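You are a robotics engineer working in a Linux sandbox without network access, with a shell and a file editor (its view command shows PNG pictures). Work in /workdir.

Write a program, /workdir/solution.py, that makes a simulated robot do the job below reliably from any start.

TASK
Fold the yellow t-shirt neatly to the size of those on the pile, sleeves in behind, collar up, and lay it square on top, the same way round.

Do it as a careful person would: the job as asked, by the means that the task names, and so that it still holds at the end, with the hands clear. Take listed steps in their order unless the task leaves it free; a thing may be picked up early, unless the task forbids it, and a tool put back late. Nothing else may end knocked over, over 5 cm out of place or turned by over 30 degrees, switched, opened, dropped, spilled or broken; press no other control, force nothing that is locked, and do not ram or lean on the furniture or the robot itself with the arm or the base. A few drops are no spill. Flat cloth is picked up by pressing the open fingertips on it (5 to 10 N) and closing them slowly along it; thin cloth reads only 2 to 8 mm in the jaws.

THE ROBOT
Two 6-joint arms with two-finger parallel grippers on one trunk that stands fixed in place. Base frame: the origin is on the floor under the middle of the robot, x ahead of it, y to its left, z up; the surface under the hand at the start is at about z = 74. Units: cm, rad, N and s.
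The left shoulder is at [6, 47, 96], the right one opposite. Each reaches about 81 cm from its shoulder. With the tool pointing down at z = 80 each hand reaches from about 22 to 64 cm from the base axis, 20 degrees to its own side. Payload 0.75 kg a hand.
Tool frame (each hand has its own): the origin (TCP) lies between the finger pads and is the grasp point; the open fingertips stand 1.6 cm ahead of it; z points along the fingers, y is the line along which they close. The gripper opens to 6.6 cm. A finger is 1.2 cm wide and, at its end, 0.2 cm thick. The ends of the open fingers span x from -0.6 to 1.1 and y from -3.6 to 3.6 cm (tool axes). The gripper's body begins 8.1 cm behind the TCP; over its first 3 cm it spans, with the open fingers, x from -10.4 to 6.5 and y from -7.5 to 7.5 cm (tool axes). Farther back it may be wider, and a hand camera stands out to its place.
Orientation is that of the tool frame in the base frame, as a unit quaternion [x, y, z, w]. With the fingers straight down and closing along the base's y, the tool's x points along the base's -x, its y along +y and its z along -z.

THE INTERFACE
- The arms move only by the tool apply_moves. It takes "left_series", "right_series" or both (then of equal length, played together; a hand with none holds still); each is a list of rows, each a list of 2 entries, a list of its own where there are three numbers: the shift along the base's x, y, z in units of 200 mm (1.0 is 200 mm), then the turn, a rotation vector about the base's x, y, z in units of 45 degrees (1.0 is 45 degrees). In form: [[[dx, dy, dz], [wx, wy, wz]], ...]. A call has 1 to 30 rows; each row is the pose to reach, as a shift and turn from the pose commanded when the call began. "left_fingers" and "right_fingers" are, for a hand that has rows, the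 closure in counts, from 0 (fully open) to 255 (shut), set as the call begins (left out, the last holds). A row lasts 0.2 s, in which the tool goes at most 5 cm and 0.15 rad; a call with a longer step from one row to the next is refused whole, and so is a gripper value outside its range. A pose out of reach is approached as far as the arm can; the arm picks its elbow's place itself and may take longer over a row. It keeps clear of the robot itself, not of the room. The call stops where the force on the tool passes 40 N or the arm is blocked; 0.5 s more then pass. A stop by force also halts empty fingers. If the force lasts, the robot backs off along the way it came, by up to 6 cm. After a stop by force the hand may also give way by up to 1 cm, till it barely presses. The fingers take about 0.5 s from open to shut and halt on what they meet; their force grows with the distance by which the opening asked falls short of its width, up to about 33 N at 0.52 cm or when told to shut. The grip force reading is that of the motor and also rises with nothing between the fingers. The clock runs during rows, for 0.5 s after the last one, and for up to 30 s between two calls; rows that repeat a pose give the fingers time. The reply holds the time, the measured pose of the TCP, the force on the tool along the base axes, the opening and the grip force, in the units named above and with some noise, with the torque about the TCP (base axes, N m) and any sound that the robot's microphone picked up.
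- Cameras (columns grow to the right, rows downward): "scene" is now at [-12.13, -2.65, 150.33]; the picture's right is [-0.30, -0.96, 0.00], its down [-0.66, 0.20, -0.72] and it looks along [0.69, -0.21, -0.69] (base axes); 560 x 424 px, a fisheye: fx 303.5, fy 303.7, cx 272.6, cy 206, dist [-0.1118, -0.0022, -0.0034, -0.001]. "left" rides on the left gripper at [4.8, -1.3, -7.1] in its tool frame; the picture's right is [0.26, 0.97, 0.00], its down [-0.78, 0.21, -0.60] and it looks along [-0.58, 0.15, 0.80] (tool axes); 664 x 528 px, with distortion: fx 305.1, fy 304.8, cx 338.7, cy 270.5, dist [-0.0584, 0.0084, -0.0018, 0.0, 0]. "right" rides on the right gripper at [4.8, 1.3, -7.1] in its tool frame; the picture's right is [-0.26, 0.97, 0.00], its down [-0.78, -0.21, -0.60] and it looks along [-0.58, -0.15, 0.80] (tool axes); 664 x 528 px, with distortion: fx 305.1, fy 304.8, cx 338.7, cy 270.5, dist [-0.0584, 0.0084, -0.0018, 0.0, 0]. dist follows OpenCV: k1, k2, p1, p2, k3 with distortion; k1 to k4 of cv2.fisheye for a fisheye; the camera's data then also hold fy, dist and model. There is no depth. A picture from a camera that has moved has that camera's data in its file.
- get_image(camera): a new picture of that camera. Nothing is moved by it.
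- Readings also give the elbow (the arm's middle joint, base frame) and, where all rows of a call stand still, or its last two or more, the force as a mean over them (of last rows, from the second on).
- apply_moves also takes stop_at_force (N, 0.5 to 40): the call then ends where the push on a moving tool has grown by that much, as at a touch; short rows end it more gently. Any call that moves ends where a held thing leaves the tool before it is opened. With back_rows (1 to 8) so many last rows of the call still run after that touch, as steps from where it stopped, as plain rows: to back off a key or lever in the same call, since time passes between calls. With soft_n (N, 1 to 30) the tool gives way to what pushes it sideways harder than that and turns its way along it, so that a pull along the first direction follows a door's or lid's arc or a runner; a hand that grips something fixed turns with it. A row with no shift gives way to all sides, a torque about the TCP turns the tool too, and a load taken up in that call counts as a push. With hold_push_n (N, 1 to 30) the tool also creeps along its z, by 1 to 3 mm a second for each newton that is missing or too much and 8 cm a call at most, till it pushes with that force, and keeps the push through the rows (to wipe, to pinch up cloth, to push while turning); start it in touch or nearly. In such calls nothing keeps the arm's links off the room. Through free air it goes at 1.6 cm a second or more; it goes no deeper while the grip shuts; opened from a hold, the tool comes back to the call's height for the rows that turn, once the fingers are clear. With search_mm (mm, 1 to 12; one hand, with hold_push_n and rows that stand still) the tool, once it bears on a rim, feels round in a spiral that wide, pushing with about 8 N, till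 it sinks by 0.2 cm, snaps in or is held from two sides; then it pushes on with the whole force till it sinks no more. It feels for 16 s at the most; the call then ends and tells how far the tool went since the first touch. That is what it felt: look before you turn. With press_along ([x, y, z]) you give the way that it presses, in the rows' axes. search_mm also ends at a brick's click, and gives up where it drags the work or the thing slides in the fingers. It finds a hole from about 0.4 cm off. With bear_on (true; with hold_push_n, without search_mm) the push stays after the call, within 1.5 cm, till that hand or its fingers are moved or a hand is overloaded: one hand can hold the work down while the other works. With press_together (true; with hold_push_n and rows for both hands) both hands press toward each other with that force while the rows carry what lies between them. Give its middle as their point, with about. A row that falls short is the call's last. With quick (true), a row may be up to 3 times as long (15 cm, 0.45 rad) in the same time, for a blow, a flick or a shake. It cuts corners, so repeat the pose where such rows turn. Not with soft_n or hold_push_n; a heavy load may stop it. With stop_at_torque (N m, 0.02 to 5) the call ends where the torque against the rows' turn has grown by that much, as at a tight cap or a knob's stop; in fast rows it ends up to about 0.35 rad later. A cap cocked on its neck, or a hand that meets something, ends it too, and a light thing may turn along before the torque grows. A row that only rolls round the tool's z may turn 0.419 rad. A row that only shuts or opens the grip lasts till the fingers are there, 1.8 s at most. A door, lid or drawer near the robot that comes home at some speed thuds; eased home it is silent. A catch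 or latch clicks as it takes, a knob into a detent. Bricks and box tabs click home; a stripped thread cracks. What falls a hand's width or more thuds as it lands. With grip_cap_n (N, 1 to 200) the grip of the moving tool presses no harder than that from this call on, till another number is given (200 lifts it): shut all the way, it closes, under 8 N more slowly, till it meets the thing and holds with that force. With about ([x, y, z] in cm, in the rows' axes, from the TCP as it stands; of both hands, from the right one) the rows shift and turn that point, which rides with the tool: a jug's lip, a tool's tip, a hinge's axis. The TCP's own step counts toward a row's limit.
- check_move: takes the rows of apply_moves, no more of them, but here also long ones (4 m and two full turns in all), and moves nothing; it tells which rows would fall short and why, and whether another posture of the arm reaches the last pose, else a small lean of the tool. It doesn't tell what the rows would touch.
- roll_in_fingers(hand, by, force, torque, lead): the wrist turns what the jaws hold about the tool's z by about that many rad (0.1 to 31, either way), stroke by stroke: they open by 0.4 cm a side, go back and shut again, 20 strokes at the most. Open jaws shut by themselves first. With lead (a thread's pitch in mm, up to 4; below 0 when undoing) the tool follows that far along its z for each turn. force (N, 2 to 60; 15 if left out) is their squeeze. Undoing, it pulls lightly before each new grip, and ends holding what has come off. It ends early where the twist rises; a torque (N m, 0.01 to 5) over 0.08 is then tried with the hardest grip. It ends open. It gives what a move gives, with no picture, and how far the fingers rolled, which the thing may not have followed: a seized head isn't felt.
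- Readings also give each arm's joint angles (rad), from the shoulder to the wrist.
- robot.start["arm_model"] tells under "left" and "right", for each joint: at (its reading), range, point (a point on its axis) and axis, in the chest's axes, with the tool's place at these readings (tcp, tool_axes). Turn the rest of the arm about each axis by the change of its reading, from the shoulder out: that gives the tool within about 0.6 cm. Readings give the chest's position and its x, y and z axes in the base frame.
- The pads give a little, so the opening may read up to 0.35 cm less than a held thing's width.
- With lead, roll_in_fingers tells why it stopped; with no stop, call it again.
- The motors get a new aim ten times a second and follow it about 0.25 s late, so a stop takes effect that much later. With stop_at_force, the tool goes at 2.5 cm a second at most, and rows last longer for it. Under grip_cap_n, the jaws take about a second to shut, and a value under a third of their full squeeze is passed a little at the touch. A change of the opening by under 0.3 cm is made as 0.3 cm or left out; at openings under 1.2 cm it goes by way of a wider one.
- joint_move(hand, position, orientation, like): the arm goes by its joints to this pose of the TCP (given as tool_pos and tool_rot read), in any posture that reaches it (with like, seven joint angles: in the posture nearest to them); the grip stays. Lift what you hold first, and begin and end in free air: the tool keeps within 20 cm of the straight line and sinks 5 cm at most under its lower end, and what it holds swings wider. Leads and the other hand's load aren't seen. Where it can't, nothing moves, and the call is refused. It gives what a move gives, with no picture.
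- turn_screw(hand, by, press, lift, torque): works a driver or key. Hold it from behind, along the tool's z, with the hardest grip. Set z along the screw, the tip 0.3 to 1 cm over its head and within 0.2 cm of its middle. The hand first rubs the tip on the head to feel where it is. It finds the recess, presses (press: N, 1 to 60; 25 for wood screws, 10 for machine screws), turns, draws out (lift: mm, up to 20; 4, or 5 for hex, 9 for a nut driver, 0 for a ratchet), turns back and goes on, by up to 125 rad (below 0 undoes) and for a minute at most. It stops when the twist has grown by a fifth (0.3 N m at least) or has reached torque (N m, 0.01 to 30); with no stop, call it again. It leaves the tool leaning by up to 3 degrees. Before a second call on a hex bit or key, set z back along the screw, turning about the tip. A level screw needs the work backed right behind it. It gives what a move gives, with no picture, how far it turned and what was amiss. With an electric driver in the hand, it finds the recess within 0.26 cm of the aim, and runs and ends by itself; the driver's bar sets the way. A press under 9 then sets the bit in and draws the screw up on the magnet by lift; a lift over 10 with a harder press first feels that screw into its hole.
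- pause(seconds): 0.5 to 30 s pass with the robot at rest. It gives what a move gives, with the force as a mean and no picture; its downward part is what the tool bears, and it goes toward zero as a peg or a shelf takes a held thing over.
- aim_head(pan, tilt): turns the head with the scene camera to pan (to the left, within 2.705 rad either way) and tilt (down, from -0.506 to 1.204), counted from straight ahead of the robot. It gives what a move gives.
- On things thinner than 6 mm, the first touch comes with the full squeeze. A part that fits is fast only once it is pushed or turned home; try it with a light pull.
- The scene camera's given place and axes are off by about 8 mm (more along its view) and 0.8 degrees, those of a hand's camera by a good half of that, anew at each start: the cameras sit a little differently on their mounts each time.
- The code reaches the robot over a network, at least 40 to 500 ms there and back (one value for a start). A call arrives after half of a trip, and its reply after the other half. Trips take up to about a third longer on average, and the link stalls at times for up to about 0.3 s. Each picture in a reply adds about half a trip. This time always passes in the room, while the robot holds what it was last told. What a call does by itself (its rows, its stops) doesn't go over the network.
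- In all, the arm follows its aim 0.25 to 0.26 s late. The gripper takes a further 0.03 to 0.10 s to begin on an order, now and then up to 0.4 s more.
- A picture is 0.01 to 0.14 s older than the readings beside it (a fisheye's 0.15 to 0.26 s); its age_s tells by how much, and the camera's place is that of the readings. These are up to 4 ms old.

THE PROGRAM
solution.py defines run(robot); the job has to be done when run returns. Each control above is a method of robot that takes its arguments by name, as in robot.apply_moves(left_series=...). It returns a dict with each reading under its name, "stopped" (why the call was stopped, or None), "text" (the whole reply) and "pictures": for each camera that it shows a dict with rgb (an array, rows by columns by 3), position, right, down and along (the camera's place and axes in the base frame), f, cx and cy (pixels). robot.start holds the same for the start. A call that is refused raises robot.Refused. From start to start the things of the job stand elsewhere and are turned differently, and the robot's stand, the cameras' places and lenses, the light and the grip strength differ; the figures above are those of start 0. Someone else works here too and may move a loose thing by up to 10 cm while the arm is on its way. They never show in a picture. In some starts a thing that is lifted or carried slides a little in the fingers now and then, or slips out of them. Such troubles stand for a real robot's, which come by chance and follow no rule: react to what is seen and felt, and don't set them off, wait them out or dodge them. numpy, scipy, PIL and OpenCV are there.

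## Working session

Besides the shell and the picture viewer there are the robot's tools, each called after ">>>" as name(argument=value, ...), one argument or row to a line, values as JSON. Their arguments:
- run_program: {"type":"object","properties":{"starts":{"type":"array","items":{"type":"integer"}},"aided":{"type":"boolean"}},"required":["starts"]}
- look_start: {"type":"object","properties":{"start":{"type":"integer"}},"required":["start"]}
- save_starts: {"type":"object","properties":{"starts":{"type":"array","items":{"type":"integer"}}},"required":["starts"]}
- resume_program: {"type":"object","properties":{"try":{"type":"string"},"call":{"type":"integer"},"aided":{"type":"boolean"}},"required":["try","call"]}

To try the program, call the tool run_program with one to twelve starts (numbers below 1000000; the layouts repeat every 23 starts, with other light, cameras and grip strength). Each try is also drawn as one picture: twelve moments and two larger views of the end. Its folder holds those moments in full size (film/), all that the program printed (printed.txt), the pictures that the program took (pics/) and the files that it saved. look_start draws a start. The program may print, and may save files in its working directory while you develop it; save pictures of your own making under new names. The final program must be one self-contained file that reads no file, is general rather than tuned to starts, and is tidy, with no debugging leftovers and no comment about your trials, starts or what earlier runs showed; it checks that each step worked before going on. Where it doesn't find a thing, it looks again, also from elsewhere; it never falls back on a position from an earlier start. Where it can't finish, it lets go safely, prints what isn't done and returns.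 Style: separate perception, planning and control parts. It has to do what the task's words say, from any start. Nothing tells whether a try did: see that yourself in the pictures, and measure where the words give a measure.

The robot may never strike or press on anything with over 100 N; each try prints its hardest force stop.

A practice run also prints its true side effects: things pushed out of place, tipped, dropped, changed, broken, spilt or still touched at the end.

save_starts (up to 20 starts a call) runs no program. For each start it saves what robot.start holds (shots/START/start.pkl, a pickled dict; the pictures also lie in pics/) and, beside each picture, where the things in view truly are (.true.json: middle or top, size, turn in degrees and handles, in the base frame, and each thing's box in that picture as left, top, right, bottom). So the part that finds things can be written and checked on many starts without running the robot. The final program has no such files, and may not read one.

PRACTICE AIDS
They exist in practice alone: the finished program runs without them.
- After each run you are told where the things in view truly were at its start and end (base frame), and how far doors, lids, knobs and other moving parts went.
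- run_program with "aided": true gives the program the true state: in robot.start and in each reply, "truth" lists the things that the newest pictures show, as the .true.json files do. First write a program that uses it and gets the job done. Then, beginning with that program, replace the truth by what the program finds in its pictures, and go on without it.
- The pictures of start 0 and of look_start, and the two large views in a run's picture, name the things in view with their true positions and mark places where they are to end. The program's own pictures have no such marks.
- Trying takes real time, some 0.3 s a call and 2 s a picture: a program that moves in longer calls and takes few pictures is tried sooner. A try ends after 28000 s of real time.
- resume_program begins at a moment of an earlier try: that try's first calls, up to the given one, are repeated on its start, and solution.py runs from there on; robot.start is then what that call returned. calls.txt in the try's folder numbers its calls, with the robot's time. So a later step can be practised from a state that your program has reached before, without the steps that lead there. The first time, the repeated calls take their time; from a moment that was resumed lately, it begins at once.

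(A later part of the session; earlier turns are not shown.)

View /workdir/m1.png

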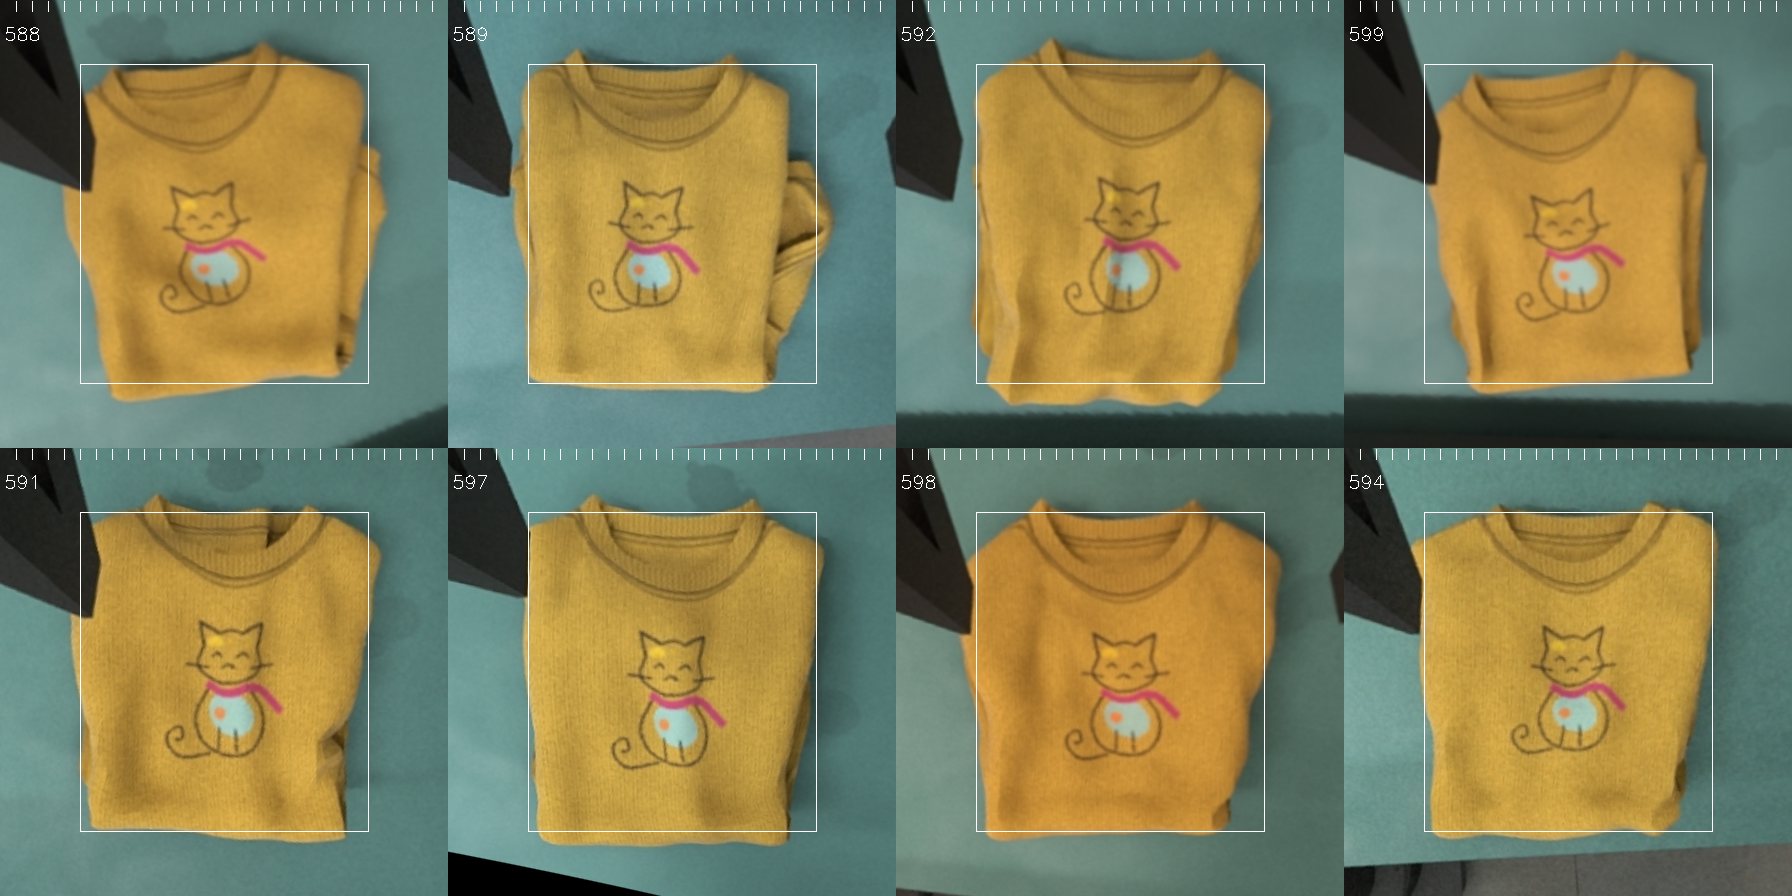

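```bash
cd /workdir; sed -n 1,420p solution.py
```

```text
"""Folds a t-shirt that lies on its front and lays it on a pile of folded ones.

The shirt is turned face up by its hem. Each side is then pinched up along its
crease, so that side and sleeve hang free and are laid under; with the first
side the shirt is also swung round to the pile's way. The strip is picked up
across its middle, which folds it in half, and laid on the pile. As that takes
both hands, the pile is slid into their reach first and back to its place last.

Lengths are in cm and angles in degrees, in the base frame.
"""
import itertools

import cv2
import numpy as np
from scipy import ndimage, optimize
from scipy.spatial.transform import Rotation as Rot

HANDS = ('left', 'right')
SIDE = {'left': 1, 'right': -1}
TABLE = 74.15
TIP = 1.6
OPEN = 6.6
DOWN = Rot.from_quat([0, 1, 0, 0])


class Trouble(Exception):
    """A step did not work."""


def unit(deg):
    return np.array([np.cos(np.radians(deg)), np.sin(np.radians(deg))])


def bearing(v):
    return np.degrees(np.arctan2(v[1], v[0]))


def wrap(deg):
    return (deg + 180) % 360 - 180


def xyz(xy, z):
    return np.array([xy[0], xy[1], z], float)


def both(value):
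    return dict.fromkeys(HANDS, value)


class Frame:
    """Axes in the table's plane: u runs towards the collar, v to the left of it."""

    def __init__(self, origin, heading):
        self.origin, self.heading = np.array(origin, float), float(heading)
        self.u = unit(heading)
        self.v = np.array([-self.u[1], self.u[0]])

    def at(self, u, v=0.0):
        return self.origin + np.multiply.outer(u, self.u) + np.multiply.outer(v, self.v)

    def local(self, points):
        return (np.asarray(points) - self.origin) @ np.array([self.u, self.v]).T

    def moved(self, u=0.0, v=0.0, turn=0.0):
        return Frame(self.at(u, v), self.heading + turn)

    def offset(self, other):
        """The u, v and turn that lead to the other frame."""
        return np.r_[self.local(other.origin), wrap(other.heading - self.heading)]


class Pose:
    """The point between the fingertips. The fingers close along unit(yaw + 90) and point down, tilted towards lean."""

    def __init__(self, p, yaw, lean=(0, 0)):
        self.p, self.yaw, self.lean = np.array(p, float), float(yaw), np.array(lean, float)
        tilt = np.hypot(*self.lean) + 1e-9
        self.along = xyz(np.sin(np.radians(tilt)) * self.lean / tilt, -np.cos(np.radians(tilt)))
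        self.tcp = self.p - TIP * self.along

    @staticmethod
    def lean_towards(way):
        return np.degrees(np.arctan2(np.hypot(way[0], way[1]), -way[2])) * unit(bearing(way))

    @classmethod
    def of_tool(cls, tcp, rotation):
        along = rotation.apply([0, 0, 1])
        unturned = cls(tcp + TIP * along, 0, cls.lean_towards(along))
        return cls(unturned.p, -np.degrees((unturned.rotation.inv() * rotation).as_rotvec()[2]), unturned.lean)

    @property
    def rotation(self):
        return Rot.from_rotvec(np.radians([self.lean[1], -self.lean[0], 0])) * Rot.from_rotvec([0, 0, np.radians(self.yaw)]) * DOWN

    def moved(self, xy=(0, 0), z=0.0):
        return Pose(self.p + xyz(xy, z), self.yaw, self.lean)

    def at(self, z):
        return Pose(xyz(self.p, z), self.yaw, self.lean)

    def toward(self, other, share):
        return Pose(*(a + (b - a) * share for a, b in ((self.p, other.p), (self.yaw, other.yaw), (self.lean, other.lean))))


# ---------------------------------------------------------------- perception

# Half of the shirt's outline as (u, v), from the hem to the nape; u = 0 joins the collar's tips.
PATTERN = np.array([(-39.2, 0), (-39.2, 15), (-16.6, 15), (-17.4, 19), (-9.1, 23.8), (-2.7, 11.6), (0, 4.8), (-0.9, 2.8), (-1.2, 0)])
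LENGTH, HALF_WIDTH = -PATTERN[0, 0], PATTERN[1, 1]
FACE_UP_LENGTH = LENGTH - 0.7
# On the shirt's front: the white part of the print, and half of the dark seam below the collar's band.
PRINT = np.array([-13.8, -0.3])
NECKLINE = np.array([(-6.2, 0), (-5.9, 1.4), (-5.1, 2.9), (-3.8, 4.2), (-2.2, 5.2)])
# Half of a folded shirt's outline, about its middle.
FOLDED = np.array([(-10.4, 0), (-10.1, 4.5), (-9, 7.6), (-7, 8.4), (7, 8.7), (8.9, 4.6), (8.6, 0)])
PILE_SIZE, PILE_HEIGHT, TOLERANCE = np.array([19.9, 18.0]), 4.0, 2.5
# The creases' distance from the middle line, and the half fold's from the collar. The hem's half is narrower, to lie
# hidden, and most so on the right (-1), where no sleeve holds the side in when the shirt hangs.
CREASE_AT_COLLAR, CREASE_AT_HEM, HALF_FOLD = 8.4, {1: 7.6, -1: 6.3}, 19.3
TABLE_COLOUR = np.float32([71, 105, 101])       # pictures are balanced to this
CELL = 0.25
GRID_X, GRID_Y = np.arange(14, 80, CELL), np.arange(-68, 50, CELL)


def outline_of(half, spacing=0.5):
    """Evenly spaced points round a symmetric shape."""
    corners = np.vstack([half, half[::-1] * [1, -1]])
    return np.vstack([np.linspace(a, b, int(np.linalg.norm(b - a) / spacing), endpoint=False) for a, b in zip(corners, corners[1:])])


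def least_squares(misfit, start, step, **options):
    """Fit with wide central differences, which ride over the grain of a picture."""
    def slopes(x):
        return np.array([(misfit(x + d) - misfit(x - d)) / (2 * step) for d in step * np.eye(len(x))]).T
    return optimize.least_squares(misfit, start, jac=slopes, ftol=1e-4, xtol=1e-4, **options)


class Camera:
    """A picture, with a correction of the camera's place (cm) and turn (a rotation vector), both in its own axes."""

    def __init__(self, picture, correction=np.zeros(6)):
        axes = np.array([picture[k] for k in ('right', 'down', 'along')])
        self.picture = picture
        self.place = np.array(picture['position']) + correction[:3] @ axes
        self.axes = Rot.from_rotvec(correction[3:] @ axes).apply(axes)

    def pixel(self, points):
        p, k = self.picture, self.picture['dist']
        x, y, z = np.moveaxis((points - self.place) @ self.axes.T, -1, 0)
        r = np.hypot(x, y) + 1e-9
        if p['model'] == 'fisheye':
            t = np.arctan2(r, z)
            t = t * (1 + k[0] * t ** 2 + k[1] * t ** 4 + k[2] * t ** 6 + k[3] * t ** 8)
        else:
            t = r / np.maximum(z, r / 2)
            t = t * (1 + k[0] * t ** 2 + k[1] * t ** 4 + k[4] * t ** 6)
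        return np.stack([p['f'] * x / r * t + p['cx'], p['fy'] * y / r * t + p['cy']], -1)

    def colours(self, pixels):
        pixels = pixels.astype(np.float32)
        return cv2.remap(self.picture['rgb'].astype(np.float32), pixels[..., 0], pixels[..., 1], cv2.INTER_LINEAR)


def find_fingertip(camera, pose):
    """The pixel at which the dark, shut fingers end, or None."""
    tip, root = camera.pixel(np.array([pose.p, pose.p - 3 * pose.along]))
    axes = Frame(tip, bearing(tip - root))
    u, v = np.meshgrid(np.arange(-22, 20, 0.25), np.arange(-22, 22, 0.25), indexing='ij')
    light = cv2.GaussianBlur(camera.colours(axes.at(u, v)).max(-1), (0, 0), 2)
    black, ground = np.percentile(light, 2), np.percentile(light[u > 8], 20)
    labels, count = ndimage.label(ndimage.binary_opening(light < 0.75 * black + 0.25 * ground, iterations=3))
    if not count or black > 0.6 * ground:
        return None
    core = labels == 1 + np.bincount(labels[labels > 0] - 1).argmax()
    distance = ndimage.distance_transform_edt(~core) * 0.25
    ground = np.median(light[(u > u[core].max() - 1) & (np.abs(distance - 3) < 0.5)])
    finger = core | (distance < 2.5) & (light < (black + ground) / 2)
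    end = u[finger].max()
    return axes.at(end, v[finger & (u > end - 3)].mean()) if end < u.max() - 3 else None


def fit_calibration(sightings, upright):
    """The camera's correction and each arm's joint offsets, from where the fingertips were seen.

    A sighting is (hand, picture, the tip's place as read, its shift for each joint, pixel). With the hand
    upright the offsets hardly move the tip; upright gives each hand's shift for each joint there.
    """
    spread = np.r_[0.4, 0.7, 0.95, np.radians([0.45, 0.45, 0.45]), np.radians([2, 1.2, 1.2, 4, 1.5, 1] * 2)]

    def unpack(x):
        x = x * spread
        return x[:6], {'left': x[6:12], 'right': x[12:]}

    def misses(x):
        correction, offsets = unpack(x)
        return np.array([Camera(picture, correction).pixel(tip + shifts @ offsets[hand]) - pixel for hand, picture, tip, shifts, pixel in sightings])

    def misfit(x):
        return np.r_[misses(x).ravel() / 0.6, np.ravel([upright[h] @ offsets for h, offsets in unpack(x)[1].items()]) / 0.3, x]

    if len(sightings) < 5:
        raise Trouble('the camera does not show the fingertips')
    x = least_squares(misfit, np.zeros(18), 0.05, loss='soft_l1', f_scale=2).x
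    if np.median(np.linalg.norm(misses(x), axis=1)) > 2:
        raise Trouble('the camera does not show the fingertips where they should be')
    return unpack(x)


class TopView:
    """What a picture shows in the plane at height z: yellow cloth, and where the robot hides the view."""

    def __init__(self, camera, z=TABLE + 0.4):
        self.camera, self.z = camera, z
        self.xy = np.stack(np.meshgrid(GRID_X, GRID_Y, indexing='ij'), -1)
        pixels = camera.pixel(np.dstack([self.xy, np.full(self.xy.shape[:2], z)]))
        rgb = cv2.GaussianBlur(camera.colours(pixels), (0, 0), 0.8)
        table = rgb[..., 1] > 1.12 * rgb[..., 0] + 5
        if not table.any():
            raise Trouble('the table is not in view')
        self.rgb = rgb * (TABLE_COLOUR / np.median(rgb[table], axis=0))
        warmth, light = self.rgb[..., 0] - self.rgb[..., 2], self.rgb.sum(-1) + 1
        yellow = warmth > 0.2 * light + 10
        if yellow.sum() * CELL ** 2 < 50:
            raise Trouble('no yellow cloth is in view')
        yellow = warmth > (np.median(warmth[yellow]) + np.median(warmth[table])) / 2
        self.cloth = cloth = ndimage.binary_fill_holes(ndimage.binary_opening(yellow, iterations=2))
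        dark = ~cloth & (light < 0.55 * TABLE_COLOUR.sum()) & (warmth > -0.07 * light)
        self.hidden = ndimage.binary_dilation(ndimage.binary_opening(dark, iterations=2), iterations=4)
        inside, outside = (cv2.distanceTransform(np.uint8(mask), cv2.DIST_L2, cv2.DIST_MASK_PRECISE) for mask in (cloth, ~cloth))
        self.depth = cv2.GaussianBlur(np.where(cloth, inside - 0.5, 0.5 - outside) * CELL, (0, 0), 1)

    def sample(self, field, points):
        cells = np.moveaxis((points - [GRID_X[0], GRID_Y[0]]) / CELL, -1, 0)
        return ndimage.map_coordinates(field, cells, output=float, order=1, mode='nearest')

    def new_cloth(self, earlier):
        """The area (cm2) of cloth that lies where the earlier view showed bare table."""
        return np.sum(self.cloth & (earlier.depth < -1) & ~earlier.hidden) * CELL ** 2

    def print_near(self, about):
        """The middle of the print's white part."""
        near = (np.linalg.norm(self.xy - about, axis=-1) < 11) & (self.depth > 1.5)
        paleness = cv2.GaussianBlur(self.rgb[..., 2] / (self.rgb[..., 0] + 1), (0, 0), 1.5)
        if not near.any() or paleness[near].max() < 1.4 * np.median(paleness[near]):
            raise Trouble('the shirt does not lie face up')
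        return self.xy[near & (paleness > (np.median(paleness[near]) + paleness[near].max()) / 2)].mean(0)

    def fit(self, frame, outline):
        """The frame moved so that the outline lies on the cloth's edge, and the share of it that does."""
        for reach in (2.0, 0.5):
            seen = outline[self.sample(self.hidden, frame.at(*outline.T)) < 0.5]
            if len(seen) < 0.3 * len(outline):
                return frame, 0.0

            def misfit(x):
                return np.r_[self.sample(self.depth, frame.moved(*x).at(*seen.T)), 0.05 * x]

            frame = frame.moved(*least_squares(misfit, np.zeros(3), 0.1, loss='cauchy', f_scale=reach).x)
        return frame, np.mean(np.abs(self.sample(self.depth, frame.at(*seen.T))) < 0.8)

    def edge(self, starts, direction, reach=30.0):
        """Median distance from the starts to the cloth's edge that way; nan if the edge is hidden."""
        steps = np.arange(0, reach, 0.1)
        lines = starts[:, None] + steps[:, None] * direction
        first = (self.sample(self.depth, lines) < 0).argmax(1)
        valid = (first > 0) & (self.sample(self.hidden, lines[np.arange(len(lines)), first]) < 0.5)
        return float(np.median(steps[first[valid]])) if valid.any() else np.nan

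    def search(self, polygon, headings, near=None):
        """The frame in which the polygon covers most cloth and least bare table, with little cloth just round it."""
        votes = np.where(self.cloth, 1, np.where(self.hidden, 0, -1))[::4, ::4].astype(np.float32)
        middle = (polygon.max(0) + polygon.min(0)) / 2
        size, best = int(np.linalg.norm(polygon - middle, axis=1).max()) + 3, (-np.inf, None)
        for heading in headings:
            stamp = np.zeros((2 * size + 1, 2 * size + 1), np.float32)
            cv2.fillPoly(stamp, [np.int32(np.round(Frame((size, size), heading).at(*(polygon - middle).T)[:, ::-1]))], 1)
            stamp = 2 * stamp - cv2.dilate(stamp, np.ones((5, 5)))
            score = cv2.filter2D(votes, -1, stamp, borderType=cv2.BORDER_CONSTANT) / np.abs(stamp).sum()
            if near is not None:
                score[np.linalg.norm(self.xy[::4, ::4] - near, axis=-1) > 14] = -1
            i, j = np.unravel_index(score.argmax(), score.shape)
            if score[i, j] > best[0]:
                best = (score[i, j], Frame(self.xy[4 * i, 4 * j], heading).moved(*-middle))
        return best[1]


def find_shirt(view, headings, creases=(), length=LENGTH):
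    """Frame of a shirt of this length whose sides (1 left, -1 right) are folded under at these creases."""
    outline = outline_of(PATTERN)
    shape = np.maximum(outline, [-length, -np.inf])
    for side in creases:
        shape[:, 1] = side * np.minimum(side * shape[:, 1], np.interp(shape[:, 0], [-LENGTH, 0], [CREASE_AT_HEM[side] + 0.3, CREASE_AT_COLLAR + 0.3]))
    sleeves = (np.abs(shape[:, 1]) > 11) & (shape[:, 0] > -19)
    frame, share = view.fit(view.search(shape, headings), shape[~sleeves] if length < LENGTH and not creases else shape)
    if share < 0.4:
        raise Trouble('the shirt does not lie as it should')
    return frame


def find_face_up(view, heading, creases=()):
    return find_shirt(view, heading + np.arange(-30, 31, 6), creases, FACE_UP_LENGTH)


def check_folded_under(view, shirt, side):
    """Makes sure that the table is bare where that side and its sleeve would lie if they were not folded under."""
    u, v = np.meshgrid(np.arange(-36, -3), np.arange(12, 17))
    if np.mean(view.sample(view.depth, shirt.at(u, side * v)) > 0) > 0.15:
        raise Trouble('a side or sleeve is not folded under')


def find_collar(view, shirt, slack=2.4):
    """The frame of a face-up shirt, made true at the collar by the print and, where they show, the neckline and the nape.

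    Wrinkles may bring the collar nearer to the print by the slack.
    """
    spot = view.print_near(shirt.at(*PRINT))
    seam, nape = np.vstack([NECKLINE[:0:-1] * [1, -1], NECKLINE]), outline_of(PATTERN)
    chest = seam + 1.1 * (seam - [0.5, 0]) / np.linalg.norm(seam - [0.5, 0], axis=1)[:, None]
    nape = nape[nape[:, 0] > -1.3]
    frames = [Frame(spot, shirt.heading + swing).moved(more - PRINT[0] - 3, -PRINT[1], turn).moved(3)
              for swing in np.arange(-33, 34, 1.0) for more in np.arange(-slack, 1.3, 0.3) for turn in (-7, 0, 7)]
    points = np.array([frame.at(*np.vstack([seam, chest, nape]).T) for frame in frames])
    light, depth = view.sample(view.rgb[..., 0], points[:, :2 * len(seam)]) + 1, view.sample(view.depth, points)
    contrast = (np.clip(1 - light[:, :len(seam)] / light[:, len(seam):], -0.1, 0.13) * (depth[:, :len(seam)] > 0.4)).mean(1)
    miss = np.minimum(np.abs(depth[:, 2 * len(seam):]), 1.2).mean(1)
    best = np.argmax(contrast - 0.08 * miss)
    return frames[best] if contrast[best] > 0.03 else Frame(spot, shirt.heading).moved(*-PRINT)


def shoulder_droop(view, collar, side):
    """How far the edge of a side's shoulder falls short of where it lies on a smooth shirt."""
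    return max(0.0, -view.sample(view.depth, collar.at(np.array([-1.3, -2, -2.6]), side * np.array([8, 9.8, 11.4]))).mean())


def left_shoulder_is_smooth(view, heading):
    try:
        return shoulder_droop(view, find_collar(view, find_face_up(view, heading)), 1) < 1
    except Trouble:
        return False


def lies_flat_beside(view, hem_end, collar_end):
    """Whether a shirt that is held by its left crease lies at its full width to the right of it, and nothing to the left."""
    u, v = Frame(hem_end, bearing(collar_end - hem_end)).local(view.xy[view.cloth]).T
    beyond = (u > 0) & (u < np.linalg.norm(collar_end - hem_end)) & (v > 2.5) & (v < 8)
    return beyond.sum() * CELL ** 2 < 3 and np.any((np.abs(u - 1) < 5) & (v < -18) & (v > -24))


def edge_near(view, starts, direction, expected, leeway=4.0):
    """How far the cloth reaches from the starts that way; what is expected if its edge is hidden or astray."""
    distance = view.edge(starts, direction)
    return distance if abs(distance - expected) < leeway else expected


def find_hem_corner(view, shirt, side, inside, length):
    """The shirt's axes at a corner of the hem, true at this distance inside the side's edge."""
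    def hem_at(v):
        return -20 - edge_near(view, shirt.at(-20, side * (v - inside) + np.linspace(-1.2, 1.2, 5)), -shirt.u, length - 20, 14)

    v = edge_near(view, shirt.at(hem_at(HALF_WIDTH - 1) + np.linspace(3, 7, 5)), side * shirt.v, HALF_WIDTH, 3)
    return shirt.moved(hem_at(v), side * v)


def find_strip(view, heading):
    """Frame of the shirt with both sides folded under, midway between the edges of its upper half."""
    strip = find_face_up(view, heading, (1, -1))
    for _ in range(2):
        ends = [edge_near(view, strip.at(-12, side * np.linspace(4, 5.6, 5)), strip.u, 12, 7) for side in (1, -1)]
        strip, middles = strip.moved(np.mean(ends) - 11.7), []
        for u in (-5, -HALF_FOLD):
            left, right = (edge_near(view, strip.at(u + np.linspace(-2, 2, 7)), side * strip.v, CREASE_AT_COLLAR) for side in (1, -1))
            middles.append(strip.at(u, (left - right) / 2))
        strip = Frame(middles[1], bearing(middles[0] - middles[1])).moved(HALF_FOLD)
    return strip


def find_pile(view, outline, near=None):
    """Frame of the pile. Without a last known one, its collar is at the end away from the print."""
    if near is not None:
        frame, share = view.fit(view.search(outline, near.heading + np.arange(-18, 19, 6), near.origin), outline)
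    else:
        frame = view.search(outline, range(0, 180, 6))
        marks = (np.abs(frame.local(view.xy)).max(-1) < 7) & view.cloth
        if marks.sum() * CELL ** 2 < 100:
            raise Trouble('the pile is not in view')
        paleness = view.rgb[..., 2][marks] / view.rgb[..., 0][marks]
        way = bearing(frame.origin - view.xy[marks][paleness > np.percentile(paleness, 98)].mean(0))
        frame, share = view.fit(Frame(frame.origin, wrap(frame.heading + 90 * np.round(wrap(way - frame.heading) / 90))), outline)
    if share < 0.5:
        raise Trouble('the pile is not in view')
    return frame


def outline_about(view, frame):
    """The outline of the cloth round the frame's origin, in that frame."""
    ways = np.array([unit(angle) for angle in range(0, 360, 3)])
    outline = ways * [[view.edge(frame.origin[None], frame.at(*way) - frame.origin)] for way in ways]
    seen = ~np.isnan(outline[:, 0])
    if seen.mean() < 0.4:
        raise Trouble('the pile is not in view')
    return outline[seen]


def check_on_pile(view, pile, bulge=0.7):
    """Makes sure, in a view from just above, that the shirt keeps to the pile's size and shows its front in the middle, collar first.

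    The half fold stands nearer to the camera, which makes the shirt look longer by the bulge.
    """
    pile = find_pile(view, outline_of(FOLDED), pile)
    if np.any(np.ptp(outline_about(view, pile), axis=0) > PILE_SIZE + TOLERANCE + [bulge, 0]):
        raise Trouble('the shirt juts out over the pile')
    expected = pile.at(*PRINT + [PILE_SIZE[0] / 2 + 0.6, 0])
    if np.linalg.norm(view.print_near(expected) - expected) > TOLERANCE:
        raise Trouble('the shirt lies askew on the pile')


# ---------------------------------------------------------------- planning

MOUNT_EDGE, MOUNT_TOP = 17.4, 83.3      # the plate that carries the arms
```

```bash
cd /workdir; sed -n 420,800p solution.py
```

```text
def tour_for_calibration():
    """Pairs of poses that show the shut fingers' ends, from nearly upright to nearly level."""
    stops = (((40, 20, 98), (0, -30)), ((35, 25, 83), (-30, -5)), ((52, 25, 83), (-10, -15)), ((40, 12, 85), (0, -65)))
    return [{h: Pose(np.multiply(p, (1, s, 1)), -90 * s, np.multiply(lean, (1, s))) for h, s in SIDE.items()} for p, lean in stops]


def mount_clearance(pose):
    """How far the gripper's body keeps from the arms' plate."""
    back, side = unit(pose.yaw), unit(pose.yaw + 90)
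    corners = pose.p - 9.7 * pose.along + np.array([xyz(a * back + b * side, 0) for a, b in ((2, 7.5), (2, -7.5), (-3, 7.5), (-3, -7.5), (-6.5, 0))])
    corners[:, 2] += (corners[:, :2] - pose.p[:2] + 9.7 * pose.along[:2]) @ pose.along[:2]
    return np.maximum(corners[:, 0] - MOUNT_EDGE, corners[:, 2] - MOUNT_TOP - 1).min()


def fits_by_mount(arm, pose):
    return mount_clearance(pose) > 0.2 and mount_clearance(arm.as_read(pose)) > 0.4


def grip_pose(arm, xy, yaw, lean=0.0, z=TABLE):
    """The pose in reach that is nearest to this yaw and lean, and to having both fingertips level."""
    changes = sorted(itertools.product(range(-15, 16, 5), range(-70, 71, 2), range(-16, 17, 2)), key=lambda c: 1.5 * abs(c[0]) + abs(c[1]) + 2.5 * abs(c[2]))
    for turn, more, tilt in changes:
        pose = Pose(xyz(xy, z), yaw + turn, Frame((0, 0), yaw + turn).at(lean + more, tilt))
        if abs(lean + more) <= 50 and arm.stretch(pose) <= arm.EASY_STRETCH and fits_by_mount(arm, pose):
            return pose
    raise Trouble(f'the {arm.name} hand cannot reach the cloth')


class Fold:
    """A pinch with both hands, and the way along which they then carry the cloth.

    grips: where to pinch. further: each hand's shift for another try. outward: the way to slide off at the end.
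    heading: which way the collar points afterwards. way(grips): pairs of poses and the length of a row.
    """
    opening, force, loosening = 5.2, 8.5, 2.8
    thickness = both(0.29)      # read in the jaws when all layers are caught
    laying = 0                  # so many last stretches of the way are repeated if the cloth lands in wrinkles


class DrawOut(Fold):
    """Draws a hem that lies too near the arms' plate out to where it can be pinched."""
    opening, thickness, HEM_AT = 4.5, both(0.17), 24.6

    def __init__(self, arms, shirt, hem):
        self.grips = {h: grip_pose(arms[h], shirt.at(11 - LENGTH, SIDE[h] * 11.5), shirt.heading - SIDE[h] * 90) for h in HANDS}
        self.further, self.outward, self.heading = both(shirt.u), both(0.3 * shirt.u), shirt.heading
        self.pull = {h: max(0.0, self.HEM_AT - hem[h][0] - 1) * shirt.u for h in HANDS}

    def way(self, grips):
        return [({h: grips[h].moved(share * self.pull[h], 1.2) for h in HANDS}, 1.5) for share in (0.2, 1)]


class TurnOver(Fold):
    """Lifts the shirt by its hem and lays it down on its back, collar to the near left."""
    opening, force, loosening, thickness, laying = 3.0, 6, 2.0, both(0.17), 4
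    BITE, ASIDE = 1.4, 13
    FIRST, LAST = Frame((33, 30), -56), Frame((52.2, -3.3), -60)

    def __init__(self, arms, shirt, hem, pile):
        self.hem = Frame((hem['left'] + hem['right']) / 2, shirt.heading).moved(self.BITE)
        self.grips = {h: grip_pose(arms[h], hem[h] + self.BITE * shirt.u, shirt.heading - SIDE[h] * 90) for h in HANDS}
        clear = np.array([0, max(0.0, pile.at(*outline_of(FOLDED).T)[:, 1].max() + 13 - self.LAST.origin[1])])
        self.first, self.last = (Frame(frame.origin + clear, frame.heading) for frame in (self.FIRST, self.LAST))
        self.further, self.outward, self.heading = both(0.4 * shirt.u), both(self.last.u), self.last.heading + 180

    def way(self, grips):
        hem, first, last, drop = self.hem, self.first, self.last, LENGTH - 1.5 - self.BITE

        def hands(frame, z, lean=0):
            return {h: Pose(xyz(frame.at(0, SIDE[h] * (self.ASIDE + 0.2)), TABLE + z), frame.heading - SIDE[h] * 90, lean * frame.u) for h in HANDS}

        def laying(short):
            share = short / np.linalg.norm(last.origin - first.origin)
            return Frame(last.origin + (first.origin - last.origin) * share, last.heading + (first.heading - last.heading) * share)

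        return [(hands(hem.moved(3), 4), 2.5), (hands(hem.moved(8), 20, 10), 3.5),
                (hands(first.moved(4), drop + 3, 15), 3.5), (hands(first, drop + 3, 15), 2),
                (hands(first.moved(2), drop - 0.5, 10), 2), (hands(laying(drop / 2 + 2), drop / 2), 2.5),
                (hands(laying(5.5), 3.5), 2.5), (hands(last, 1.8), 2)]


def crease_points(collar, hem, side):
    """Where the left hand (by the collar) and the right one (by the hem's corner) pinch the crease of a side."""
    return {'left': collar.at(-4.7, side * CREASE_AT_COLLAR), 'right': hem.at(3.3, side * (CREASE_AT_HEM[side] - HALF_WIDTH))}


class FirstSide(Fold):
    """Hangs the shirt from its left crease, swings it round and lays it down, collar away, on its side and sleeve."""
    laying = 3
    SPAN, TAUT = 30.5, 0.4      # between the grips on a smooth shirt; wrinkles that shorten it are drawn out

    def __init__(self, arms, collar, hem):
        points = crease_points(collar, hem, 1)
        along = bearing(points['left'] - points['right']) % 360
        self.grips = {'left': grip_pose(arms['left'], points['left'], along - 180, 8), 'right': grip_pose(arms['right'], points['right'], along)}
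        self.further, self.outward, self.heading = {'left': 0.7 * collar.v - 0.6 * collar.u, 'right': 0.7 * collar.u}, both(unit(107)), 15

    def way(self, grips):
        line = grips['left'].p[:2] - grips['right'].p[:2]
        crease, span = Frame(grips['left'].p[:2], bearing(line) % 360), np.linalg.norm(line)
        span += self.TAUT + np.clip(0.6 * (self.SPAN - span), 0, 1.5)
        drop = CREASE_AT_COLLAR + PATTERN[:, 1].max() + 0.2

        def hands(collar_end, heading, z, left_lean=(0, 0), right_lean=(0, 0)):
            axes = Frame(collar_end, heading)
            return {'left': Pose(xyz(axes.origin, TABLE + z), heading - 180, axes.at(*left_lean) - axes.origin),
                    'right': Pose(xyz(axes.at(-span), TABLE + z), heading, axes.at(*right_lean) - axes.origin)}

        return [({h: grips[h].moved(-0.5 * crease.v, 3) for h in HANDS}, 2.2), (hands(crease.at(0, -7), crease.heading, 17, (-10, 0)), 3),
                (hands((36, 19.5), 125, drop, (-8, 0)), 3), (hands((44, 12), 90, drop), 3), (hands((53, 0), 45, drop, right_lean=(5, 0)), 3),
                (hands((57, -7), 21, drop - 1, right_lean=(8, 0)), 2), (hands((57, -4.5), 20, drop - 4.5, right_lean=(8, 0)), 2),
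                (hands((57, 7), 19, 15.5, right_lean=(5, 0)), 2.2), (hands((57, 19.5), 18, 3, right_lean=(3, 12)), 2.2),
                (hands((56.5, 23.5), 17, 1.2, right_lean=(3, 20)), 1.6)]


class SecondSide(Fold):
    """Lifts the right crease across the shirt, which draws the side and sleeve in, and lays it back over them."""
    thickness = {'left': 0.34, 'right': 0.29}
    LIFT = {'left': 13.5, 'right': 9}
    ARC = ((1.03, 1.05), (1.03, 0.75), (0.55, 0.42))       # across and up, in lifts; the flap leans on the body on the way back

    def __init__(self, arms, collar, hem):
        points = crease_points(collar, hem, -1)
        self.grips = {'left': grip_pose(arms['left'], points['left'], collar.heading),
                      'right': grip_pose(arms['right'], points['right'], collar.heading + 180, -6)}
        self.further, self.outward, self.heading = {'left': -0.6 * collar.u, 'right': 0.7 * collar.u}, both(-collar.v), collar.heading

    def way(self, grips):
        inward = -self.outward['left']
        return [({h: grips[h].moved(z=2) for h in HANDS}, 2.2),
                *(({h: grips[h].moved(across * self.LIFT[h] * inward, up * self.LIFT[h]) for h in HANDS}, 2) for across, up in self.ARC),
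                ({h: grips[h].moved(0.3 * inward, 0.8) for h in HANDS}, 1.8)]


class OntoPile(Fold):
    """Hangs the strip in half and lays it on the pile from the collar's end."""
    opening, thickness = 5.5, both(0.45)
    ASIDE, LEAN = 3.0, 42                       # the hands lean apart, to pinch this near the middle line
    SLANT = 0.4                                 # of the fold, against the hem's swing to the right
    FIRST, LAST = 11.3, 11.9 - HALF_FOLD        # the hands' first and last place along the pile
    NUDGE = 0.5                                 # sliding the pile home moves the shirt on it that way

    def __init__(self, arms, strip, pile, home):
        self.middle, self.pile = strip.moved(-HALF_FOLD), pile.moved(0, -np.clip(pile.offset(home)[1] / 5, -1, 1) * self.NUDGE)
        self.grips = {h: grip_pose(arms[h], self.middle.at(-s * self.SLANT, s * self.ASIDE), strip.heading - s * 90, self.LEAN, TABLE + 0.3)
                      for h, s in SIDE.items()}
        self.further, self.outward, self.heading = {h: -0.2 * SIDE[h] * strip.v for h in HANDS}, both(-pile.u), pile.heading

    def way(self, grips):
        aside = {h: self.middle.local(grips[h].p[:2])[1] + 0.1 * SIDE[h] for h in HANDS}
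        first, free = self.pile.moved(self.FIRST), PILE_HEIGHT + 21

        def hands(frame, z):
            return {h: Pose(xyz(frame.at(0, aside[h]), grips[h].p[2] + z), frame.heading - SIDE[h] * 90, -SIDE[h] * self.LEAN * frame.v) for h in HANDS}

        return [(hands(self.middle, 2.5), 2), (hands(self.middle, free - PILE_HEIGHT), 2.5), (hands(first.moved(0, 14), free), 2.5),
                (hands(first, free), 2), (hands(first.moved(-0.8), free - 3.5), 1.5),
                (hands(first.moved(-9.6), PILE_HEIGHT + 9.2), 1.8), (hands(self.pile.moved(self.LAST), PILE_HEIGHT + 2), 1.8)]

    @classmethod
    def misplacement(cls, arms, pile):
        """How far a pile lies beyond the left hand's reach, too near the arms' plate, the trunk or the strip, or turned too far."""
        wrist = pile.at(cls.LAST, cls.ASIDE + arms['left'].hand_length * np.sin(np.radians(cls.LEAN)))
        return np.array([np.linalg.norm(pile.at(cls.FIRST, cls.ASIDE) - arms['left'].shoulder[:2]) - 75.5,
                         MOUNT_EDGE + 4.9 - pile.at(cls.LAST - 2.5, np.array([-cls.ASIDE, cls.ASIDE]))[:, 0].min(), MOUNT_EDGE + 4.4 - wrist[0],
                         pile.at(*outline_of(FOLDED).T)[:, 1].max() + 5.5, (abs(wrap(pile.heading - 5)) - 25) / 4])


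class Push:
    """A slide of the pile by two fingertips at the foot of one side: its way, in degrees from the collar's, and the arc."""
    EFFORT = {90: 0.8, -90: 0.8, 0: 1.2, 180: 1.6}
    HEIGHT, GYRATION, RUN_UP = TABLE + 0.7, 10.0, 2.0
    MOST = np.array([40, 7, 2.0])

    def __init__(self, pile, way, side, length, drift, bend):
        self.pile, self.way, self.length, self.drift, self.bend = pile, way, length, drift, bend
        self.depth, self.twist = side
        self.aside = -(np.radians(bend) * self.GYRATION ** 2 + 9 * np.sin(np.radians(drift))) / np.cos(np.radians(drift))

    def pile_after(self, travel):
        turn = self.bend * travel
        return Frame(self.pile.origin + travel * unit(self.pile.heading + self.way + self.drift + turn / 2), self.pile.heading + turn)

    def hand(self, travel):
        """The hand's pose when the pile has gone this far; below zero it has not met the pile yet."""
        ahead = self.pile_after(max(travel, 0)).moved(turn=self.way)
        return Pose(xyz(ahead.at(min(travel, 0) - self.depth, np.clip(self.aside, -4.5, 4.5)), self.HEIGHT), ahead.heading + self.twist)

    def strain(self, arm):
        """By how much the push asks more than the fingers, the arm or the room give."""
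        excess = [abs(self.aside) - 7]
        for pose in (self.hand(-self.RUN_UP), self.hand(self.length)):
            excess += [(arm.stretch(pose) - arm.LONGEST_STRETCH) / 11, 1.5 - mount_clearance(pose), (abs(arm.roll(pose)) - 155) / 5]
        return np.maximum(excess, 0)

    def stroke(self, travel):
        return [self.hand(part) for part in (-self.RUN_UP, *np.linspace(0, travel, 2 + int(travel / 4)))]


def way_home(pile, home):
    """The measure of misplacement for sliding the pile back: clear of the arms' plate, and a little beyond, as its lowest shirt trails."""
    goal = home.moved(0, 0.8 * np.sign(pile.offset(home)[1]))

    def misplacement(now):
        return np.r_[np.abs(goal.offset(now)) / [1, 1, 4] - [2.2, 1.4, 2], MOUNT_EDGE + 2.2 - now.at(*outline_of(FOLDED).T)[:, 0].min()]

    return misplacement


def plan_push(arm, pile, misplacement, sides):
    """The first of the one or two pushes that most easily bring the pile's misplacement well under zero."""
    def pushes(x, ways):
        chain = []
        for way, arc in zip(ways, np.reshape(x, (-1, 3)) * Push.MOST):
            chain.append(Push(chain[-1].pile_after(chain[-1].length) if chain else pile, way, sides[way], *arc))
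        return chain

    def shortfall(chain):
        return np.maximum(misplacement(chain[-1].pile_after(chain[-1].length)) + 1.2, 0)

    def misfit(x, ways):
        chain = pushes(x, ways)
        return np.r_[shortfall(chain), np.tile([1, 0.35, 0.35], len(ways)) * x, 2 * np.concatenate([push.strain(arm) for push in chain])]

    best = (np.inf, None)
    for count in (1, 2):
        straight = [np.ravel([(length, 0, 0) for length in lengths]) for lengths in itertools.product(np.linspace(0.03, 0.9, 9), repeat=count)]
        for ways in itertools.permutations(Push.EFFORT, count):
            effort = sum(Push.EFFORT[way] for way in ways)
            if effort >= best[0]:
                continue
            start = min(straight, key=lambda x: np.linalg.norm(shortfall(pushes(x, ways))))
            fit = optimize.least_squares(misfit, start, args=(ways,), bounds=([0, -1, -1] * count, 1), x_scale=[0.1, 1, 1] * count, ftol=0.01, max_nfev=15)
            first = pushes(fit.x, ways)[0]
            if fit.cost + effort < best[0] and first.length > 0.5 and first.strain(arm).max() < 0.5:
                best = (fit.cost + effort, first)
    return best[1]


# ---------------------------------------------------------------- control

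class Arm:
    """An arm's kinematics, its readings and what it was last told."""
    EASY_STRETCH, LONGEST_STRETCH = 57.5, 58.8
    FRICTION_LAG = np.radians([0.2, 1.0, 0.45, 0.3, 0.2, 0.15])

    def __init__(self, name, start):
        model, chest = start['arm_model'][name], np.array(start['chest position'])
        self.name = name
        self.joints = [i for i, axis in enumerate(model['axis']) if np.linalg.norm(axis) > 0.5]
        self.zero = np.array(model['at'])[self.joints]
        self.points = np.array(model['point'])[self.joints] + chest
        self.axes = np.array(model['axis'])[self.joints]
        self.axes /= np.linalg.norm(self.axes, axis=1)[:, None]
        self.tcp, self.tool_axes = np.array(model['tcp']) + chest, Rot.from_matrix(np.array(model['tool_axes']).T).as_matrix()
        self.shoulder, self.hand_length = self.points[1], np.linalg.norm(self.tcp - self.points[4])
        self.offsets, self.lag = np.zeros(6), np.zeros(6)
        self.read(start)
        self.settle(self.pose)

    def read(self, reply):
        self.reply = reply
        angles = np.array(reply[self.name + '_joint angles'])[self.joints]
        tool = np.array(reply[self.name + '_tool_pos']), Rot.from_quat(reply[self.name + '_tool_rot'])
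        self.pose = self.unwound(Pose.of_tool(*self.shifted(*tool, angles, self.offsets)))
        self.angles, self.width = angles + self.offsets, reply[self.name + '_gripper_width']

    def calibrate(self, offsets):
        """From now on take the joints to stand this far from their readings."""
        self.offsets = offsets
        self.read(self.reply)
        self.settle(self.pose)

    def wrist(self, pose):
        return pose.tcp - self.hand_length * pose.along - self.shoulder

    def stretch(self, pose):
        return np.linalg.norm(self.wrist(pose))

    def roll(self, pose):
        return wrap(pose.yaw - bearing(self.wrist(pose)))

    def unwound(self, pose):
        """The pose with its yaw counted so that the wrist passes none of its stops on the way to another."""
        return Pose(pose.p, bearing(self.wrist(pose)) + self.roll(pose), pose.lean)

    def within_reach(self, pose):
        """The pose, leant away from the shoulder as far as the arm's length asks."""
        straight = Pose(pose.p, pose.yaw, Pose.lean_towards(pose.p - self.shoulder))

        def excess(share):
            return self.stretch(pose.toward(straight, share)) - self.LONGEST_STRETCH

        if excess(0) <= 0:
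            return pose
        return straight if excess(1) >= 0 else pose.toward(straight, optimize.brentq(excess, 0, 1, xtol=0.003))

    def forward(self, angles):
        """The TCP, the tool's rotation and their Jacobian."""
        turned, shift, points, axes = np.eye(3), np.zeros(3), [], []
        for turn, axis, point in zip(Rot.from_rotvec(self.axes * (angles - self.zero)[:, None]).as_matrix(), self.axes, self.points):
            points.append(turned @ point + shift)
            axes.append(turned @ axis)
            shift, turned = shift + turned @ (point - turn @ point), turned @ turn
        tcp, axes = turned @ self.tcp + shift, np.array(axes)
        return tcp, Rot.from_matrix(turned @ self.tool_axes), np.vstack([np.cross(axes, tcp - np.array(points)).T, axes.T])

    def inverse(self, pose, angles):
        weight, wanted = np.array([1, 1, 1, 20, 20, 20.]), pose.rotation
        for _ in range(20):
            tcp, rotation, jacobian = self.forward(angles)
            error = np.r_[pose.tcp - tcp, (wanted * rotation.inv()).as_rotvec()] * weight
            if np.abs(error).max() < 0.01:
                break
            jacobian = jacobian * weight[:, None]
            step = np.linalg.solve(jacobian.T @ jacobian + 0.3 * np.eye(6), jacobian.T @ error)
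            angles = angles + step * min(1, 0.4 / np.abs(step).max())
        return angles

    def shifted(self, tcp, rotation, angles, change):
        """Where the tool gets by this change of the joints."""
        (p0, r0, _), (p1, r1, _) = self.forward(angles), self.forward(angles + change)
        return tcp + p1 - p0, r1 * r0.inv() * rotation

    def tip_shifts(self, pose):
        """The fingertips' shift for a radian of each joint."""
        jacobian = self.forward(self.inverse(pose, self.angles))[2]
        return jacobian[:3] + np.cross(jacobian[3:].T, TIP * pose.along).T

    def as_read(self, pose):
        return Pose.of_tool(*self.shifted(pose.tcp, pose.rotation, self.inverse(pose, self.angles), -self.offsets))

    def led(self, pose, angles):
        """The command under which the joints' offsets and friction leave the tool at the pose."""
        return self.shifted(pose.tcp, pose.rotation, angles, self.lag - self.offsets)

    def commands(self, path, pressing):
        angles, commands = self.inverse(self.goal, self.angles), [self.command]
        for pose in path:
            before, angles = angles, self.inverse(pose, angles)
            if not pressing:
                change = angles - before
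                self.lag = self.lag + (self.FRICTION_LAG * np.sign(change) - self.lag) * np.clip(np.abs(change) / np.radians(0.5), 0, 1)
            commands.append(self.led(pose, angles))
        return commands

    def settle(self, goal, pressing=False, stopped=False):
        """Take up where a call has left the arm, so that the next one makes up for its sag."""
        self.goal = goal
        if stopped:
            self.goal, self.lag = self.pose, np.zeros(6)
        elif pressing:
            sink = np.linalg.lstsq(self.forward(self.angles)[2], [0, 0, -0.5, 0, 0, 0], rcond=None)[0]
            self.lag = sink + self.FRICTION_LAG * np.clip(sink / np.radians(0.2), -1, 1)
            self.goal = Pose(self.pose.p, goal.yaw, goal.lean)
        self.command = self.led(self.pose, self.angles)


class Hands:
    """Moves and grips of both arms."""
    HELD = both(0.17)       # read in the jaws with any cloth at all
    TRAVEL_HEIGHT = 85

    def __init__(self, robot):
        self.robot = robot
        self.arms = {h: Arm(h, robot.start) for h in HANDS}

    @staticmethod
    def pressing(force):
        return dict(hold_push_n=force, press_along=[0, 0, -1])

    def goals(self, hands=HANDS):
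        return {h: self.arms[h].goal for h in hands}

    def play(self, paths, opening=None, **options):
        """Follow equally long paths, a row for each pose. Returns why that was cut short, or None."""
        pressing = 'hold_push_n' in options
        paths = {h: [self.arms[h].within_reach(pose) for pose in path] for h, path in paths.items()}
        commands = [self.arms[h].commands(path, pressing) for h, path in paths.items()]
```

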